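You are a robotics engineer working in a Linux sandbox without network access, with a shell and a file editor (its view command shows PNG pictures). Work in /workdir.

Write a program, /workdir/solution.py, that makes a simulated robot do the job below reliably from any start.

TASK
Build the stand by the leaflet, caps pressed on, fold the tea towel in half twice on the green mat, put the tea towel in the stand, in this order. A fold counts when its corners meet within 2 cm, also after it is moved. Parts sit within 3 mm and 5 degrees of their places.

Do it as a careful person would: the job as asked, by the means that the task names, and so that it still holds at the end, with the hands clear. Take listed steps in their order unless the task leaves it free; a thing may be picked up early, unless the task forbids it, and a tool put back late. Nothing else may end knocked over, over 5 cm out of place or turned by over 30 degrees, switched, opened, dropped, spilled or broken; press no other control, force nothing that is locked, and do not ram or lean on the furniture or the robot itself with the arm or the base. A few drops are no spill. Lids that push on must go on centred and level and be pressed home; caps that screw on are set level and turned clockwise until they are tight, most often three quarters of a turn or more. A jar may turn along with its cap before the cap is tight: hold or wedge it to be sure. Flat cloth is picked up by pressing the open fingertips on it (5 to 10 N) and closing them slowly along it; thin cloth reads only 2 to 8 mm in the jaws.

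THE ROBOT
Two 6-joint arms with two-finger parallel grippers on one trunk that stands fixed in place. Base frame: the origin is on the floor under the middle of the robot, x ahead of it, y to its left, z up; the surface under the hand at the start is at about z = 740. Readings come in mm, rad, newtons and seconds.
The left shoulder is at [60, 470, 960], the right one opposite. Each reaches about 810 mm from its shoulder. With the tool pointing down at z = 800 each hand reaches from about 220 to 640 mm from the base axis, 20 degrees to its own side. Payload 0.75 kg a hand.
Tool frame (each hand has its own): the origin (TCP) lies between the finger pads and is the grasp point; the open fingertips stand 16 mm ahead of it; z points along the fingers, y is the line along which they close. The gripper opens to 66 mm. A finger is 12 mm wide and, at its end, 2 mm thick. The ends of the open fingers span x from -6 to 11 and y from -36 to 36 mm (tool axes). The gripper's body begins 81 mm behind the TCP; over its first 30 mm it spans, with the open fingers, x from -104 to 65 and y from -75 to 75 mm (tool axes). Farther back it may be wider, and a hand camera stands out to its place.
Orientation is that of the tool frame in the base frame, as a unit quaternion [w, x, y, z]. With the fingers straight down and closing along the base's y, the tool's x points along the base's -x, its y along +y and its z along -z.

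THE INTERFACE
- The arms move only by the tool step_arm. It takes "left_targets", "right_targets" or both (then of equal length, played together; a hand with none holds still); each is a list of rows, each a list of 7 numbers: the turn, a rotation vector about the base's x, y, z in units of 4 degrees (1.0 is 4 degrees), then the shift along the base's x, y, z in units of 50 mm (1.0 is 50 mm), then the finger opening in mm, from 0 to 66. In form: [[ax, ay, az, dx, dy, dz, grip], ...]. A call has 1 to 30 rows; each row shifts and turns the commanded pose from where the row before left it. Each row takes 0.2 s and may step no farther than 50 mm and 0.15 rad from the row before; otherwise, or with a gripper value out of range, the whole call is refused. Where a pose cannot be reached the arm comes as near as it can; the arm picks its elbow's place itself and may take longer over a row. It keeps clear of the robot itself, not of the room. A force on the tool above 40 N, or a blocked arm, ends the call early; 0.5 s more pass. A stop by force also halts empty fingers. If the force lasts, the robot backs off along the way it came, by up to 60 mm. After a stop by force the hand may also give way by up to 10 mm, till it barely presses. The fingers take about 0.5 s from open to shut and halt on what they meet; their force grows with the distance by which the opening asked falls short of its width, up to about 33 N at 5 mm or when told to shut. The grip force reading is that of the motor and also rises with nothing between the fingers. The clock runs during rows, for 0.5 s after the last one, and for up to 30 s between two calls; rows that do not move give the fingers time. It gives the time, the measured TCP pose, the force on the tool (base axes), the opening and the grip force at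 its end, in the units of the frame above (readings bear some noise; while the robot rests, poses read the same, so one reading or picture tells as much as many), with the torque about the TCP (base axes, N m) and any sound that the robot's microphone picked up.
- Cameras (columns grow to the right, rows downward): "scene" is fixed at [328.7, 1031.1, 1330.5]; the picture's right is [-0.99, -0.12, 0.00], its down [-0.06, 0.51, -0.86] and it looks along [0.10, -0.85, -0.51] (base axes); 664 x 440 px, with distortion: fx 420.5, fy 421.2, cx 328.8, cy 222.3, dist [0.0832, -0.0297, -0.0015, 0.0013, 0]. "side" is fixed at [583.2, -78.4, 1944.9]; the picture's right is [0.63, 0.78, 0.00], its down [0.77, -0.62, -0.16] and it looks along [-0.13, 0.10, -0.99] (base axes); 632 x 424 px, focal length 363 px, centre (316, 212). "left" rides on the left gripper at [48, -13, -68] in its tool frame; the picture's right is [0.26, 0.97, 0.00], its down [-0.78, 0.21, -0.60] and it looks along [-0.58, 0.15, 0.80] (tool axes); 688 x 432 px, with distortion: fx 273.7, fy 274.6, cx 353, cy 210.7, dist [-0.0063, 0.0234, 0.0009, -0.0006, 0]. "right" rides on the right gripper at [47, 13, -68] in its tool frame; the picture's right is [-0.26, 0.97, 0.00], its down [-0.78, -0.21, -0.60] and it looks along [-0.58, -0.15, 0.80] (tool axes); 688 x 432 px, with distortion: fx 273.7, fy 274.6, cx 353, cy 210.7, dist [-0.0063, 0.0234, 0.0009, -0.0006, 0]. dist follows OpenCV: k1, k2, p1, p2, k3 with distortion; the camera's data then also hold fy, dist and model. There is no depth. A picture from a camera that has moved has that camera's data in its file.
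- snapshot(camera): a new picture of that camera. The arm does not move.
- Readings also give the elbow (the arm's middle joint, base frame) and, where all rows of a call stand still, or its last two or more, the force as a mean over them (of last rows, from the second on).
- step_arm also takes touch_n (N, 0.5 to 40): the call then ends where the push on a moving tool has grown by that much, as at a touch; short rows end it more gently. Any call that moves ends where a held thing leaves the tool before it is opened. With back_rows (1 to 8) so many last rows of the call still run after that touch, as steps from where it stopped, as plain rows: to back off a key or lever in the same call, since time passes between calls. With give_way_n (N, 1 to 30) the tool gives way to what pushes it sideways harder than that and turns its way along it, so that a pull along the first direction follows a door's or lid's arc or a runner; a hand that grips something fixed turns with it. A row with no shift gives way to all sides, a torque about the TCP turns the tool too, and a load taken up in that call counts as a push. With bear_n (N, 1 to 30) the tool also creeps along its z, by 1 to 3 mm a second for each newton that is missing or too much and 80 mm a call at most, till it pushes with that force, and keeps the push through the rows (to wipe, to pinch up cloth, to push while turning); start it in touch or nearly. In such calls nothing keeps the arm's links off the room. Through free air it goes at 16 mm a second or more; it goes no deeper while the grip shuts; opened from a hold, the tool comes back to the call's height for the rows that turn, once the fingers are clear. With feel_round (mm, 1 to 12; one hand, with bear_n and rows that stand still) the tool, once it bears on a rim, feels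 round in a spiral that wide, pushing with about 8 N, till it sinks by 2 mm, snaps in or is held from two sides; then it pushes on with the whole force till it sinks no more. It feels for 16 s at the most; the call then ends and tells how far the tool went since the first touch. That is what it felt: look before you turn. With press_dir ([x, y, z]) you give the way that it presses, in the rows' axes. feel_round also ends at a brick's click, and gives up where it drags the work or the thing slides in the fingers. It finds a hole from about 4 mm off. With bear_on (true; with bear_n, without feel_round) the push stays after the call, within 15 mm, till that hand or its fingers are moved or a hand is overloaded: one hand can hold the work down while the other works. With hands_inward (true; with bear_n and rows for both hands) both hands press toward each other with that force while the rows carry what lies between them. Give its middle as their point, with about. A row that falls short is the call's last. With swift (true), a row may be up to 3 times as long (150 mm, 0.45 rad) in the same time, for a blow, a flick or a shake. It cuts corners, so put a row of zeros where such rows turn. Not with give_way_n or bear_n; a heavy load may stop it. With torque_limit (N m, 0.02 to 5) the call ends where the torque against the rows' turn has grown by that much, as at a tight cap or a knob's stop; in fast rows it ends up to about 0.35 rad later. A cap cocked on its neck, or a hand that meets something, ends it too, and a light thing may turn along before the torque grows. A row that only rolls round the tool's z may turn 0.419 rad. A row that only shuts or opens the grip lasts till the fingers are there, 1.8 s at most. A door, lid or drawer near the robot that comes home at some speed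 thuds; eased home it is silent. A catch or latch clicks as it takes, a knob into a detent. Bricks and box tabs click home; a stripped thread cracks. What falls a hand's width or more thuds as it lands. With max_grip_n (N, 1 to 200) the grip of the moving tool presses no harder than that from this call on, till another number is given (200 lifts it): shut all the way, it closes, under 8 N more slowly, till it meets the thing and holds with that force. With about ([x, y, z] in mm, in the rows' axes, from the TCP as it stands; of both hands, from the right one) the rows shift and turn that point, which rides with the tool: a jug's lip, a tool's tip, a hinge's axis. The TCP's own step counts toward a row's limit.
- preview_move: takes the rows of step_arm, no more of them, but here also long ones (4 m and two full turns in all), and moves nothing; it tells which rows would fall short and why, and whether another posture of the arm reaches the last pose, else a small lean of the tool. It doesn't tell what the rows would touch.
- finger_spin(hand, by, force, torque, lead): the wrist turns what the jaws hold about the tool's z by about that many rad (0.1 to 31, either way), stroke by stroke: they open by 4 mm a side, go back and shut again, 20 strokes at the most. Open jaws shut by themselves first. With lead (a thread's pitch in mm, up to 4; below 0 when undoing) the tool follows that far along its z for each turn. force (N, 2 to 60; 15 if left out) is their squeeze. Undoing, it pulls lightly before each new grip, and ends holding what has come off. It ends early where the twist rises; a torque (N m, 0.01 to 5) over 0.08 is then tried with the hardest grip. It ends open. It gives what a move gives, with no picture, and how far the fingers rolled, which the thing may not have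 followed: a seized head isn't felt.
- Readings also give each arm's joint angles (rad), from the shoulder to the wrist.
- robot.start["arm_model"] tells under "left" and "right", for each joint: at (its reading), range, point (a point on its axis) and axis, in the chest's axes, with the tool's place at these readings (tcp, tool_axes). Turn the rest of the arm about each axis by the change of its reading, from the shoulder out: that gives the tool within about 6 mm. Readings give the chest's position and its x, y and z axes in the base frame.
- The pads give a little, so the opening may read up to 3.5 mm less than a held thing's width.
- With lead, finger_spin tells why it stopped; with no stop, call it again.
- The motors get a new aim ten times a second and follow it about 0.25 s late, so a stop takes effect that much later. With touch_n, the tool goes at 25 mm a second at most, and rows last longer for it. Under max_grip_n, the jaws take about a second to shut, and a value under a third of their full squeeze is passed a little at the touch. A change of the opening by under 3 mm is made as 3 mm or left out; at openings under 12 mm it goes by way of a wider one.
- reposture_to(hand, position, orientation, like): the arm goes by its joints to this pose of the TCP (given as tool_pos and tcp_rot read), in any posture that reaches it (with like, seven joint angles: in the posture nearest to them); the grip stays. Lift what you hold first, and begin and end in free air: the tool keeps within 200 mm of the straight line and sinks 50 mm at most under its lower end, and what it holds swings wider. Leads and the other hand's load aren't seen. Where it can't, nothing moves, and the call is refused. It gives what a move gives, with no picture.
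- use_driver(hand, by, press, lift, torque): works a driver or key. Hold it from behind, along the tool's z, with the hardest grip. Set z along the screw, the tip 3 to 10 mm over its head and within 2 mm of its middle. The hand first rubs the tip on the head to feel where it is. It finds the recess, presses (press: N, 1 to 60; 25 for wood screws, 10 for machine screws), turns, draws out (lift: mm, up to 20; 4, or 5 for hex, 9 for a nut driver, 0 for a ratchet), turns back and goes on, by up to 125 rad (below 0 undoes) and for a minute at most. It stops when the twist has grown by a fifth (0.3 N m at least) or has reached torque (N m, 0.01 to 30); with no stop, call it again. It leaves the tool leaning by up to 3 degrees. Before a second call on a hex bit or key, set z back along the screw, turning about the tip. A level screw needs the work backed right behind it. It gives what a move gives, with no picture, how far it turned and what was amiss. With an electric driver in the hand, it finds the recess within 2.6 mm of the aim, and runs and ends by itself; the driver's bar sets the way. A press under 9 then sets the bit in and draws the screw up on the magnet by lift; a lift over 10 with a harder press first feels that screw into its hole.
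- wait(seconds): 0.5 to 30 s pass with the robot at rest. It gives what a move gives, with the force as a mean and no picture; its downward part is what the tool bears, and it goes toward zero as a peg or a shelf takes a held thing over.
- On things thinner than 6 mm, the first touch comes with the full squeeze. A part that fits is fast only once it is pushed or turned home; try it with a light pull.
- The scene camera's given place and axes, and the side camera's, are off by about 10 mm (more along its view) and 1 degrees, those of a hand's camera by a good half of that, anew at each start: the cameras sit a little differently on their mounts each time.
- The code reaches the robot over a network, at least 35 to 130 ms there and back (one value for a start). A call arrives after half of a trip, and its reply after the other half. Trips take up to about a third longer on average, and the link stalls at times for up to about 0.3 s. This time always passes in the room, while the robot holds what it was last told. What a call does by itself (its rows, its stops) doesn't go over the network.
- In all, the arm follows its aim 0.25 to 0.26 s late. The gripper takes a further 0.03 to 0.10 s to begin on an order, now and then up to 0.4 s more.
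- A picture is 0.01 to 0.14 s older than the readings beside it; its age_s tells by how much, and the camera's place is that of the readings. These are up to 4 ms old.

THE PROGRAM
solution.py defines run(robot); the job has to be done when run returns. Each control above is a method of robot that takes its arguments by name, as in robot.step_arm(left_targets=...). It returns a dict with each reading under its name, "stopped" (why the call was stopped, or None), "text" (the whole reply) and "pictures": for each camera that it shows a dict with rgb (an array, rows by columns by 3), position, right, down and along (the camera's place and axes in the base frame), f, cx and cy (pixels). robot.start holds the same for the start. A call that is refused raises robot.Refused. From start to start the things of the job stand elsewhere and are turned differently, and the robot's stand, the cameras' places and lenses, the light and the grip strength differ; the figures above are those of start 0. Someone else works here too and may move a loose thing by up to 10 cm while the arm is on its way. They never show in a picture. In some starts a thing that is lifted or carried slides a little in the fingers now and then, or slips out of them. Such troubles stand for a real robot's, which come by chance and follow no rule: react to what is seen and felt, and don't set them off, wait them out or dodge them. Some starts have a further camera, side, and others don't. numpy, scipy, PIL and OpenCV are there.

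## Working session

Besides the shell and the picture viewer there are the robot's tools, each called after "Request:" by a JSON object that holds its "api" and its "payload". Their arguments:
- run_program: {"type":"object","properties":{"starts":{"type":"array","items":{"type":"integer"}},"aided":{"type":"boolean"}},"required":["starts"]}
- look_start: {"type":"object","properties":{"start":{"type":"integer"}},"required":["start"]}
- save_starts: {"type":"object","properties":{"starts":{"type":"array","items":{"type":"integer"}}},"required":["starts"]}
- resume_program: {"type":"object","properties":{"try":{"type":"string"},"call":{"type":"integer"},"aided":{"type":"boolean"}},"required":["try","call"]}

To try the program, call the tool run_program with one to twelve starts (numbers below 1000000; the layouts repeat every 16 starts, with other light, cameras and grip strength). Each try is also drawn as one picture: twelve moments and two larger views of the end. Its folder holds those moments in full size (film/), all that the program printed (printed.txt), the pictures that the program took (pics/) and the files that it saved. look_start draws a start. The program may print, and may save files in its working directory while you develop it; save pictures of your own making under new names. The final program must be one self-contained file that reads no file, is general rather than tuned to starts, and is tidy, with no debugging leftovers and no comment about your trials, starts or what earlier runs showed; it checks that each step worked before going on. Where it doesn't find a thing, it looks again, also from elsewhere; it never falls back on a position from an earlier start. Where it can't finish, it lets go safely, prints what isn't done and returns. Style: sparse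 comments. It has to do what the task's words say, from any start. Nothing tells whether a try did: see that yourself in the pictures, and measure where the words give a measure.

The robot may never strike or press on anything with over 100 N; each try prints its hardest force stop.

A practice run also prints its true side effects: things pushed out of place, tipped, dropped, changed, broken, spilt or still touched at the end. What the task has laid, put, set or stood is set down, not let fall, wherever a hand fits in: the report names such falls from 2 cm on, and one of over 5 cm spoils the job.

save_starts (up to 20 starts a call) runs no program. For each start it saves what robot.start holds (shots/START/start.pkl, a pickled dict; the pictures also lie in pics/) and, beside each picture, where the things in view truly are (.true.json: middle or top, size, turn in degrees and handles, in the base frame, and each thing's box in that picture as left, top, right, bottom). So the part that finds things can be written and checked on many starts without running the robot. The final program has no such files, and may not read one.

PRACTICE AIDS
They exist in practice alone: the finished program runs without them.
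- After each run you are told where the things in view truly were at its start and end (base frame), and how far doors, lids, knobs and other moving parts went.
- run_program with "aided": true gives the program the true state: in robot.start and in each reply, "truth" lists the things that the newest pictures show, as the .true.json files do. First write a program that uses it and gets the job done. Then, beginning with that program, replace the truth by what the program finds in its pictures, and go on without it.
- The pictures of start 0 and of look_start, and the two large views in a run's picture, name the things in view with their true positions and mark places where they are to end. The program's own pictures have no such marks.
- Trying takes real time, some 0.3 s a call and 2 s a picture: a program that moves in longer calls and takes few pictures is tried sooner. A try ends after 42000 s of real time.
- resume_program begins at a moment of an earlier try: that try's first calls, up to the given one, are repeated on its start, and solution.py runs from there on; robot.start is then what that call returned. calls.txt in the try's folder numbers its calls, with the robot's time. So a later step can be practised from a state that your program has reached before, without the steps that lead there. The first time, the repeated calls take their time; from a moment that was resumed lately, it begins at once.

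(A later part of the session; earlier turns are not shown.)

```bash
cd /workdir && sed -n 260,500p src/h_towel.py
```

```text
                break
        self.move(arm, raised(arm.goal, 10), speed=60)
        if 2.2 < arm.opening < 8:
            return True
        self.move_together({arm: [raised(pose, 8) for pose in poses[::-1]]}, speed=0, grips={arm: SCOOP})
        return False

    def fold_across(self):
        """The right hand lays the right end on the left one, which the left hand looks at and evens out meanwhile."""
        arm = self.right
        near, half = self.measure_end(arm, self.strip @ frame([0, -TOWEL[1], 0], rz(-np.pi / 2)))
        near = near @ HALF_TURN
        if not any(self.scoop(arm, near @ frame([deeper, -8, 0])) for deeper in (0, 5, 10)):
            raise Trouble('the right hand missed the towel')
        far = near @ frame([275, 0, 0])

        def path(*stops):
            """Each stop: where the held end is from the far one, its height and the hand's roll."""
            return [over(arm, apply(far, [x - SCOOPED_HEM, -11, height]), bearing(far[:, 0]) - np.pi / 2, 0, rad(roll))
                    for x, height, roll in stops]

        self.move(arm, *path((-225, 60, 0), (-265, 110, 0), (-235, 120, 0), (-180, 140, 0), (-130, 120, 10)), speed=80)
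        far, half = self.measure_end(self.left, far)
        with contextlib.suppress(Trouble):
            corner, short, _ = self.measure_layers(self.left, far @ frame([0, -half, 0], rz(-np.pi / 2)))
            if short > 3:
                self.jog(self.left, corner, short + 5, 2)
                far, half = self.measure_end(self.left, far)
        say('FAR', apply(inverse(near), far[:3, 3]), float(deg(bearing(far[:, 0]) - bearing(near[:, 0]))), arm.opening)  #dev
        self.rest(self.left)
        self.move(arm, *path((-60, 80, 0), (-25, 45, 0), (-6, 24, 0), (0, 14, 0)), speed=60)
        self.settle(arm, within=2, tries=3)
        peek(self, 'low')  #dev
        self.move(arm, *path((0, 9, 0)), speed=30)
        rise = OPEN / 2 * abs(arm.goal[2, 1])
        self.move_together({arm: [raised(arm.goal, rise)]}, speed=4, grips={arm: OPEN})
        self.jaws(arm, OPEN, 2)
        peek(self, 'opened')  #dev
        self.move(arm, shifted(arm.pose, -15 * arm.pose[:3, 2]), leaned(arm, shifted(arm.goal, -70 * arm.goal[:3, 2])), speed=60)
        peek(self, 'left')  #dev
        self.folded = far @ frame([-FOLDED[1], 0, 0], rz(-np.pi / 2))

    def smooth(self):
        """The right hand holds the fold down while the left one strokes the hem flat."""
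        far = self.folded @ frame([0, FOLDED[1], 0], ACROSS)
        heading = bearing(far[:, 0])
        pin = over(self.right, apply(far, [-162, 0, 5.7]), heading - np.pi / 2, 0, rad(30))
        self.hold_down(self.right, pin)
        for y, start, height in (0, -100, 10), (-20, -85, 7), (20, -85, 7):
            poses = [tip_pose(apply(far, [x, y, z]), heading + np.pi, rad(35))
                     for x, z in ((-20, 60), (start, 55), (start, height + 4), (start + 15, height), (-8, height), (-8, 55))]
            self.move(self.left, *poses[:3])
            self.settle(self.left, within=2, tries=3)
            self.move(self.left, *poses[3:5], speed=40)
            say('STROKE', tips(self.left) - apply(self.left.goal, TIP * UP), tips(self.right) - apply(self.right.goal, TIP * UP))  #dev
            self.move(self.left, poses[5])
            peek(self, 'combed')  #dev
        self.move(self.left, shifted(self.left.goal, [0, 80, 60]))
        self.move(self.right, raised(self.right.pose, 15), raised(pin, 66), speed=60)
        peek(self, 'done')  #dev
        self.rest(self.right)

    def match_corners(self):
        self.even_out(self.left)
        peek(self, 'jogged')  #dev
        self.rest(self.left)

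    def measure_layers(self, arm, corner):
        """The open corner of the layers, and how far the top one stops short of it along its y and its x."""
        shots = [self.look(arm, apply(corner, [-15, -10, 0]), bearing(corner[:, 0]), 190, 16, 4, 'open')]
        view = StandView(shots, self.mat, self.stand) if corner[2, 3] > BASE else self.cloth(shots)
        found, share = view.corner(corner, 1, (50, 30), 40)
        corner = frame(found[:3, 3], corner[:3, :3])
        end, short = view.shortfall(corner)
        ledge = view.ledge(corner @ frame([0, end - min(short, 45), 0]))
        say('OPEN', arm.name, corner[:2, 3], float(deg(bearing(corner[:, 0]))), float(share), end, 'ledge', float(ledge), 'short', float(short)); peek(self, 'jog')  #dev
        if share < 0.35 or not -9 < short < 45:
            raise Trouble('the layers of the towel do not lie on each other')
        return corner @ frame([0, end, 0]), short, ledge

    def even_out(self, arm):
        """Brings the folded towel's top layer up to the edges of those under it."""
        guess = self.folded @ frame([*FOLDED, 0])
        stowed = guess[2, 3] > BASE
        corner, short, ledge = self.measure_layers(arm, guess)
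        # Where the third layer juts out beyond the lower half, the top one belongs between them.
        jut = np.clip(apply(inverse(guess), corner[:3, 3]), 0, 7) * (not stowed)
        for allowed in (10.5, 12.5):
            if ledge > allowed and not (stowed and apply(inverse(self.stand), corner[:3, 3])[1] > 76):
                self.jog(arm, corner @ frame([0, -short - 2 * JOG_INSET, 0], rz(-np.pi / 2)), ledge + 7, 4)
                corner, short, ledge = self.measure_layers(arm, corner)
        for allowed in (5, 9, 11, 12):
            if short < max(allowed, jut[1] + 5) or stowed and apply(inverse(self.stand), corner[:3, 3])[0] < -99:
                break
            # The whole pile slides until it meets the finger that stops it.
            self.jog(arm, corner, min(short, 22) + (10 if stowed else 6 - 1.4 * jut[1]), 4)
            if stowed:
                peek(self, 'uncombed')  #dev
                self.comb(arm, corner)
            corner, short, ledge = self.measure_layers(arm, corner)
        if short > 12.5 or ledge > 17:
            raise Trouble('the corners of the towel do not meet')

    def drag(self, arm, poses, force, speed, **options):
        """Slides the pressing hand along poses, and then on by as much as friction has held it back."""
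        push = {arm: -force * UP}
        self.move_together({arm: poses}, speed, push=push, **options)
        for _ in range(2):
            short = at_height((poses[-1] - arm.pose)[:3, 3], 0)
            say('   drag', short)  #dev
            if 3 < norm(short) < 25:
                self.move_together({arm: [shifted(arm.goal, 0.8 * short)]}, 30, push=push, **options)

    def jog(self, arm, corner, travel, layers):
        """Next to a corner, one finger stands beyond it along its y as a stop, and the other rubs the top layer toward that."""
        stop, heading = apply(corner, [-JOG_INSET, 4, -1]), bearing(corner[:, 0])
        widths = np.linspace(10 + travel, 10, 9)
        poses = best_pitched(arm, lambda pitch: [frame(stop, spin(-corner[:3, 0] * layers * LAYER / (width + 2)))
                                                 @ tip_pose(-width / 2 * corner[:3, 1], heading, pitch) for width in widths])
        if min(map(arm.margin, poses)) < 0:
            return
        self.travel(arm, raised(poses[0], 60), raised(poses[0], 20), opening=widths[0])
        self.settle(arm, within=1.5)
        self.move(arm, poses[0], speed=30)
        self.move_together({arm: poses[:1] * 3}, speed=0, push={arm: -8 * UP})
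        self.drag(arm, poses[1:] + poses[-1:], 8, 0, grips={arm: widths[-1]})
        say('JOG', tips(arm) - apply(poses[-1], TIP * UP), float(deg(np.arcsin(-poses[0][2, 0]))), arm.opening); self.shoot(arm, 'jog')  #dev
        arm.goal = arm.pose
        self.move_together({arm: [raised(arm.pose, 15), raised(arm.pose, 60)]}, speed=40, grips={arm: 30})

    def comb(self, arm, corner):
        """Strokes over hems that a jog has bent up at a corner in the stand, and presses them flat."""
        inset = max(10, apply(inverse(self.stand), corner[:3, 3])[1] - 70)
        points = apply(corner, [[-inset, y, z] for y, z in ((-50, 60), (-50, 16), (-5, 16), (-5, 6))])
        poses = best_pitched(arm, lambda pitch: [tip_pose(point, bearing(corner[:, 0]), pitch) for point in points])
        self.jaws(arm, 0)
        self.move(arm, *poses[:2], speed=80)
        self.settle(arm, within=2, tries=3)
        self.move(arm, *poses[2:], speed=40)
        self.move_together({arm: poses[-1:] * 3}, speed=0, push={arm: -5 * UP})
        say('COMB', tips(arm) - apply(poses[-1], TIP * UP), arm.force); self.shoot(arm, 'comb')  #dev
        self.move(arm, raised(arm.pose, 15), raised(arm.pose, 60), speed=60)
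        arm.grip = OPEN

    def find_folded(self):
        """Brings the folded towel's pose up to date: x points to its open side and y to its open end."""
        shots = [self.look(self.right, self.folded[:3, 3] + [x, 0, 0], 0.3, 340, 12, 8, 'folded') for x in (-70, 70)]
        pose, share = self.cloth(shots).whole(FOLDED, bearing(self.folded[:, 0]))
        say('FOLDED', pose[:3, 3], float(deg(bearing(pose[:, 0]))), float(share), 'moved', (inverse(self.folded) @ pose)[:2, 3])  #dev
        if share < 0.4:
            raise Trouble('the folded towel was not found')
        self.folded = pose

    def steer(self, arm, spot, end):
        """Presses the open fingertips on a spot of the folded towel and takes it to another level pose."""
        start = self.folded
        turn = wrap(bearing(end[:, 0]) - bearing(start[:, 0]))
        heading = arm.natural_heading(apply(start, spot)) - 0.2
        stops = [(apply(blend(start, end, share), spot), heading + 1.12 * share * turn) for share in np.linspace(0, 1, 5)]
        pitch = max(rad(10), *(least_pitch(arm, *stop) for stop in stops))
        poses = [tip_pose(*stop, pitch) for stop in stops]
        self.travel(arm, raised(poses[0], 70), raised(poses[0], 16), opening=OPEN)
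        self.move(arm, poses[0], speed=30)
        self.move_together({arm: poses[:1] * 2}, speed=0, push={arm: -12 * UP})
        self.folded = end
        self.drag(arm, poses[1:], 12, 60)
        arm.goal = arm.pose
        self.move(arm, raised(arm.pose, 15), leaned(arm, raised(arm.pose, 120)), speed=80)

    def take_closed_corner(self, arm, bite):
        """Sweeps the corner where both folds meet together from its two sides, and lifts it if the jaws hold it."""
        corner = self.folded @ frame([*-FOLDED, 0]) @ HALF_TURN
        shot = self.look(arm, apply(corner, [-25, -25, 0]), bearing(corner[:, 0]) + 0.8, 230, 13, 12, 'closed')
        corner, share = self.cloth([shot]).corner(corner, 1, (90, 70), 40, 18)
        say('CLOSED', corner[:3, 3], float(deg(bearing(-corner[:, 0]))), float(share), 'moved', apply(inverse(self.folded), corner[:3, 3])[:2] + FOLDED)  #dev
        if share < 0.35:
            raise Trouble('the closed corner of the towel is not where it was')
        corner = corner @ frame(axes=rz(np.pi / 4))
        pose, push = tip_pose(apply(corner, [-bite, 0, 0]), bearing(corner[:, 0])), {arm: -8 * UP}
        self.travel(arm, raised(pose, 50), raised(pose, 18), opening=OPEN)
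        self.settle(arm, within=1.5)
        self.move(arm, raised(pose, 2), speed=30)
        self.move_together({arm: [pose] * 3}, speed=0, push=push)
        self.move_together({arm: [pose] * 27}, speed=0, grips={arm: 0}, push=push)
        self.jaws(arm, 0, 2)
        say('SCOOP3', np.r_[arm.opening, arm.force, tips(arm) - apply(arm.goal, TIP * UP)]); peek(self, 'stow')  #dev
        self.move(arm, raised(pose, 15), speed=60)
        if arm.opening < 1:
            self.let_go(arm, OPEN)
            return False
        self.move(arm, shifted(pose, 11 * corner[:3, 0] + 80 * UP), speed=60)
        return True

    def stow(self):
        """Draws the towel by its closed corner over the left wall and round into the far right corner of the stand."""
        self.measure_stand()
        arm, ahead = self.right, bearing(self.stand[:, 0])
        way = np.pi / 2 + 0.7 * max(ahead, 0)
        self.find_folded()
        self.steer(arm, [-20, -35, 4], frame(at_height(apply(self.stand, [3, DOWEL_Y, 0]) + 190 * toward(way), CLOTH), rz(way - rad(55))))
        peek(self, 'steered')  #dev
        if not any(self.take_closed_corner(arm, bite) for bite in (21, 25, 18, 29)):
            raise Trouble('the right hand missed the towel')
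        first = heading_of(arm.goal)
        turn = wrap(ahead - np.pi / 4 - first)
        for *stop, share in STOW:
            self.move(arm, tip_pose(apply(self.stand, stop), first + share * turn, rad(5)), speed=60)
        self.move_together({arm: [raised(arm.goal, 1)] * 8}, speed=0, grips={arm: 50})
        self.move(arm, raised(arm.goal, 110), speed=80)
        peek(self, 'stowed')  #dev

    def find_stowed(self):
        """Brings the pose of the towel in the stand up to date; returns its corners there, the open one first."""
        ahead = bearing(self.stand[:, 0])
        shots = [self.look(self.right, self.stand[:3, 3], ahead + turn, 330, 16, 8, 'stowed') for turn in (1.3, -0.2)]
        self.folded, share = StandView(shots, self.mat, self.stand).whole(FOLDED, ahead + np.pi / 2)
        corners = apply(inverse(self.stand) @ self.folded, [[*FOLDED * signs, 0] for signs in itertools.product((1, -1), repeat=2)])
        say('INSIDE', (inverse(self.stand) @ self.folded)[:2, 3], float(deg(bearing(self.folded[:, 0]))), float(deg(bearing((inverse(self.stand) @ self.folded)[:, 0]))), float(share), corners[:, :2].ravel().round()); peek(self, 'tidy')  #dev
        if share < 0.3:
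            raise Trouble('the towel does not lie in the stand')
        return corners[:, :2]

    def tidy(self):
        """Slides the towel clear of the walls, with room for the fingers at its open end."""
        for attempt in range(4):
            corners = self.find_stowed()
            if (np.abs(corners - [17, 0]) < np.array([110, 87]) + 6 * attempt).all():
                return
            spot = np.clip(apply(inverse(self.stand) @ self.folded, [-15, -25, 4]), [-40, -28, 0], [40, 28, 9])
            self.steer(self.right, apply(inverse(self.folded) @ self.stand, spot), self.stand @ frame([14, -8, 1], rz(rad(90))))
        raise Trouble('the towel does not lie clear of the walls')

    def match_again(self):
        """The drag has shifted the layers."""
        self.tidy()
        self.even_out(self.right)
        peek(self, 'rejogged')  #dev
        self.rest(self.right)
```

```bash
cd /workdir && python3 dev/build.py dev/devtools.py dev/e64.py && cd dev && python3 t134.py 148 2>&1 | tail -70
```

```text
282  [22/8 e-4,-10,-27 w29] [6/8 e-3,-3,-9 w13] || [24/5 e-5,-7,-24 w26] [4/2 e-3,-2,-7 w13]
283  [26/8 e-3,-4,-29 w30] [18/8 e2,2,-16 w20] [18/8 e1,2,-15 w19] [14/8 e2,6,-12 w19] [12/7 e2,8,-7 w16] || [16/13 e-8,-4,-21 w24] [18/1 e-7,-4,-23 w24] [6/1 e-7,-2,-12 w16]
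284  [24/7 e-4,-11,-26 w28] [4/6 e-2,-4,-6 w12] || [16/6 e-7,-9,-20 w24] [2/4 e-4,-5,-8 w14]
285  [28/5 e-3,-10,-30 w32] [16/4 e8,6,-12 w24] [8/5 e9,8,-3 w16] || [18/15 e-5,-9,-23 w30] [20/4 e-5,-9,-22 w25] [6/6 e-3,-4,-11 w17]
286  [26/6 e-4,-13,-30 w31] [18/6 e8,8,-11 w22] [2/6 e6,8,3 w12] || [10/2 e-4,-3,-14 w19] [2/0 e-5,-2,-7 w16]
287  [18/7 e-3,-7,-21 w23] [4/7 e0,0,-6 w16] || [16/6 e-10,-10,-21 w24] [4/4 e-4,-3,-7 w9]
288  [26/8 e1,-3,-26 w28] [16/7 e2,10,-4 w18] [12/8 e3,17,6 w19] [2/10 e5,22,19 w23] || [4/10 e-5,10,6 w21]
289 
290  [30/6 e-0,-12,-31 w33] [16/6 e3,-0,-16 w21] [6/6 e3,4,-5 w12] || [24/14 e-8,-9,-26 w31] [22/1 e-7,-8,-23 w26] [6/8 e-1,-2,-10 w16]
291  [20/5 e-5,-9,-25 w28] [2/6 e-2,-1,-7 w14] || [16/8 e-12,-10,-21 w25] [0/5 e-8,-6,-7 w15]
292  [24/2 e-1,-3,-27 w29] [16/4 e2,10,-6 w17] [14/2 e2,12,-2 w17] [4/2 e2,14,8 w15] || [12/1 e-9,3,-11 w17] [4/1 e-8,5,-2 w18]
293  [28/2 e-4,-15,-32 w33] [4/1 e-1,-4,-9 w19] || [24/1 e-9,-18,-28 w31] [6/2 e-4,-7,-12 w16]
```

```bash
cd /workdir/dev && python3 t134.py 143 144 147 2>&1 | tail -40; python3 t103.py jogged,final 148 | tail -30
```

```text
246  [16/1 e-3,-3,-21 w25] [10/1 e-2,-1,-12 w19] [10/1 e-1,6,-7 w15] || [24/12 e-10,-9,-27 w32] [6/13 e-6,-6,-13 w24]
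247  [18/8 e-0,-13,-18 w22] [6/9 e-0,-6,-9 w16] || [24/10 e-12,-20,-28 w32] [4/9 e-5,-6,-10 w19]
248  [22/3 e-4,-15,-27 w29] [8/2 e-2,-6,-10 w15] || [20/5 e-12,-16,-24 w26] [4/2 e-6,-7,-10 w16]
249  [26/2 e-4,-9,-29 w31] [16/1 e4,4,-12 w17] [12/1 e4,7,-4 w11] [6/1 e3,7,-2 w13] || [18/6 e-6,-3,-19 w23] [4/4 e-6,-3,-6 w17]
250  [24/10 e-2,-7,-31 w37] [22/1 e-4,-9,-29 w34] [8/1 e3,4,-10 w21] || [16/1 e-5,-2,-18 w27] [2/1 e-1,5,-0 w21]
251  [16/11 e-3,-6,-19 w23] [18/1 e-2,-8,-24 w29] [4/1 e-1,-1,-7 w13] || [14/6 e-7,-6,-18 w21] [2/2 e-8,-7,-11 w16]
252  [24/2 e-5,-9,-28 w30] [12/3 e3,4,-11 w19] [4/3 e1,5,-3 w10] || [14/10 e-7,-8,-20 w24] [4/9 e-7,-4,-9 w16]
253  [24/2 e-8,-11,-27 w30] [4/2 e1,-0,-6 w16] || [18/1 e-15,-12,-21 w27] [0/1 e-11,-5,-1 w18]
254  [24/2 e-6,-9,-28 w29] [16/1 e10,9,-8 w21] [14/2 e10,10,-6 w21] [6/4 e8,12,3 w15] || [10/18 e-5,-2,-12 w25] [0/14 e-5,-2,-4 w23]
255  [18/4 e-6,-1,-17 w20] [6/2 e-5,2,-5 w16] || [12/15 e-12,-4,-12 w21] [2/13 e-12,-1,-2 w22]
256  [0/10 e-3,3,4 w19] [2/2 e-3,2,3 w16] || [2/2 e-10,-4,-4 w23]
257  [22/2 e-4,-11,-24 w27] [6/2 e0,1,-6 w14] || [24/4 e-6,-10,-25 w27] [6/9 e-4,-4,-12 w19]
258  [6/13 e-1,-6,-10 w19] [10/2 e-1,-10,-16 w21] [6/3 e-0,-3,-8 w14] || [14/10 e-6,-9,-20 w26] [0/2 e-4,-4,-6 w14]
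259  [22/6 e-7,-5,-31 w37] [6/6 e-3,1,-7 w13] || [20/10 e-10,-7,-24 w29] [6/9 e-8,-4,-10 w18]
260  [22/6 e-2,1,-21 w24] [14/4 e-2,4,-6 w14] [10/2 e-1,6,-2 w11] || [14/2 e-10,0,-14 w17] [2/2 e-10,1,-4 w15]
261  [26/11 e-4,-11,-26 w27] [26/11 e-4,-12,-27 w29] [26/11 e-4,-12,-26 w28] [26/11 e-4,-11,-26 w28] [24/11 e-4,-12,-26 w28] [24/11 e-4,-11,-25 w27]
262  [18/12 e-2,-1,-26 w38] [18/1 e-3,-5,-22 w25] [18/1 e7,15,-9 w28] [16/1 e7,20,1 w21] [12/1 e5,20,6 w21] || [14/1 e-3,3,-13 w18] [12/0 e-5,8,-4 w19]
263  [16/12 e-4,-11,-16 w21] [16/1 e-3,-10,-17 w21] [4/2 e-4,-6,-8 w13] || [14/10 e-12,-10,-19 w23] [16/9 e-13,-8,-10 w17]
264  [18/10 e-2,-11,-19 w22] [18/4 e-2,-12,-21 w24] [6/4 e-1,-4,-8 w14] || [14/14 e-5,-8,-18 w24] [16/2 e-6,-9,-21 w24] [4/2 e-2,-3,-9 w17]
265  [24/2 e-3,-10,-29 w31] [16/2 e0,-1,-20 w23] [14/2 e-1,2,-15 w19] [8/2 e-2,1,-9 w13] || [14/24 e-7,-1,-14 w17] [-2/8 e-2,2,1 w13]
266  [22/4 e-7,-7,-25 w28] [12/4 e0,5,-5 w15] [2/4 e0,7,3 w13] || [10/2 e-12,-4,-12 w19] [2/2 e-12,0,-4 w20]
267  [20/6 e-5,-4,-25 w27] [16/4 e-0,4,-13 w18] [14/6 e-1,4,-10 w15] [10/8 e-1,4,-8 w14] || [20/30 e-8,-2,-21 w23] [8/4 e-4,1,-5 w12]
268  [18/6 e-2,-10,-21 w24] [4/1 e-2,-4,-7 w14] || [10/2 e-10,-11,-16 w20] [4/2 e-7,-8,-8 w15]
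269  [22/7 e-0,-2,-23 w25] [12/4 e2,8,0 w18] [6/5 e2,11,5 w20] || [10/3 e-4,10,-4 w17] [0/1 e-5,11,7 w16]
270  [18/14 e-2,-3,-20 w23] [22/1 e-3,-6,-26 w28] [16/0 e-2,-3,-20 w22] [6/2 e-2,-1,-7 w12] || [12/1 e-6,-5,-14 w18] [-2/1 e-6,-2,-3 w12]
271  [22/6 e-2,-8,-25 w27] [14/6 e7,6,-5 w17] [10/7 e8,9,-0 w18] || [14/13 e-3,-1,-16 w21] [16/2 e-3,-6,-20 w25] [12/2 e-8,5,-9 w34]
272  [26/8 e-1,-7,-28 w30] [16/7 e4,9,-3 w15] [14/7 e6,16,2 w18] [6/8 e6,29,20 w30] || [12/6 e-4,12,-2 w19] [-2/6 e-5,13,10 w18]
273  [22/4 e-6,-15,-28 w30] [8/4 e-4,-6,-11 w17] || [16/4 e-8,-12,-21 w23] [4/2 e-8,-7,-10 w16]
274  [28/4 e-2,-12,-29 w31] [16/5 e6,6,-11 w21] [10/6 e5,9,-1 w13] || [20/15 e-6,-9,-24 w30] [20/1 e-4,-8,-23 w26] [6/4 e1,-1,-8 w15]
275  [24/5 e-4,-2,-26 w28] [14/4 e-1,2,-12 w16] [8/6 e-2,3,-9 w15] || [18/10 e-7,-7,-22 w27] [2/7 e-4,-2,-8 w17]
276  [20/12 e-5,-5,-22 w26] [18/2 e-6,-6,-25 w32] [6/1 e-4,-2,-10 w22] || [18/2 e-6,-2,-21 w26] [4/3 e-7,-3,-10 w22]
277  [26/4 e-5,-17,-30 w31] [8/2 e-2,-10,-13 w16] || [-24/-13 e-10,-17,-34 w36]
278  [20/6 e-4,-3,-23 w26] [10/6 e-0,4,-8 w13] [8/6 e-1,3,-7 w12] || [18/8 e-6,-3,-19 w22] [2/7 e-5,-1,-9 w16]
279  [18/16 e-4,-17,-20 w22] [18/10 e-3,-16,-20 w21] [6/11 e-1,-8,-8 w17] || [16/8 e-10,-18,-20 w22] [8/0 e-10,-10,-13 w18]
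280 
281  [26/16 e-2,-12,-34 w43] [28/1 e0,-12,-33 w37] [18/1 e-0,-2,-20 w23] [4/2 e-0,-0,-7 w15] || [20/6 e-7,-9,-23 w26] [6/6 e-3,-4,-11 w17]
282 |s  -1   4  -4 e  -3  -3  -9 z 8 w13:41 |s  -2  -6  -6 e  -3  -2  -7 z 9 w13:41
283 |s  -2   1  -3 e   2   8  -7 z 5 w16:43 |s  -4   0   6 e  -7  -2 -12 z10 w16:41
284 |s   3  10   4 e  -2  -4  -6 z10 w12:41 |s  -4  -0  -5 e  -4  -5  -8 z10 w14:41
285 |s   1   1  -0 e   9   8  -3 z12 w16:42 |s  -4  -9  -8 e  -3  -4 -11 z11 w17:41
286 |s  -5   2  -3 e   6   8   3 z11 w12:41 |s -12   3   1 e  -5  -2  -7 z11 w16:42
287 |s   9  16   7 e   0   0  -6 z10 w16:31 |s   2   6   1 e  -4  -3  -7 z 6 w 9:41
288 |s   3   9  -3 e   5  22  19 z 9 w23:31 |s  -2  11  -1 e  -5  10   6 z 8 w21:32
290 |s  -1   3   1 e   3   4  -5 z11 w12:42 |s  -5  -6  -7 e  -1  -2 -10 z11 w16:41
291 |s   1   2  -1 e  -2  -1  -7 z12 w14:41 |s  -4  -2  -4 e  -8  -6  -7 z12 w15:41
292 |s  -1  -1  -3 e   2  14   8 z10 w15:31 |s  -8   3   3 e  -8   5  -2 z11 w18:32
293 |s   6  13  11 e  -1  -4  -9 z12 w19:41 |s  -2   4   3 e  -4  -7 -12 z10 w16:41
```

```bash
cd /workdir && python3 - <<'E'
exec(open('dev/ed.py').read())
sub('src/h_towel.py',("for allowed in (5, 9, 11, 12):","for allowed in (5, 9, 12.5, 12.5):"))
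E
python3 dev/build.py dev/devtools.py dev/e64.py
```

```text
(no output)
```

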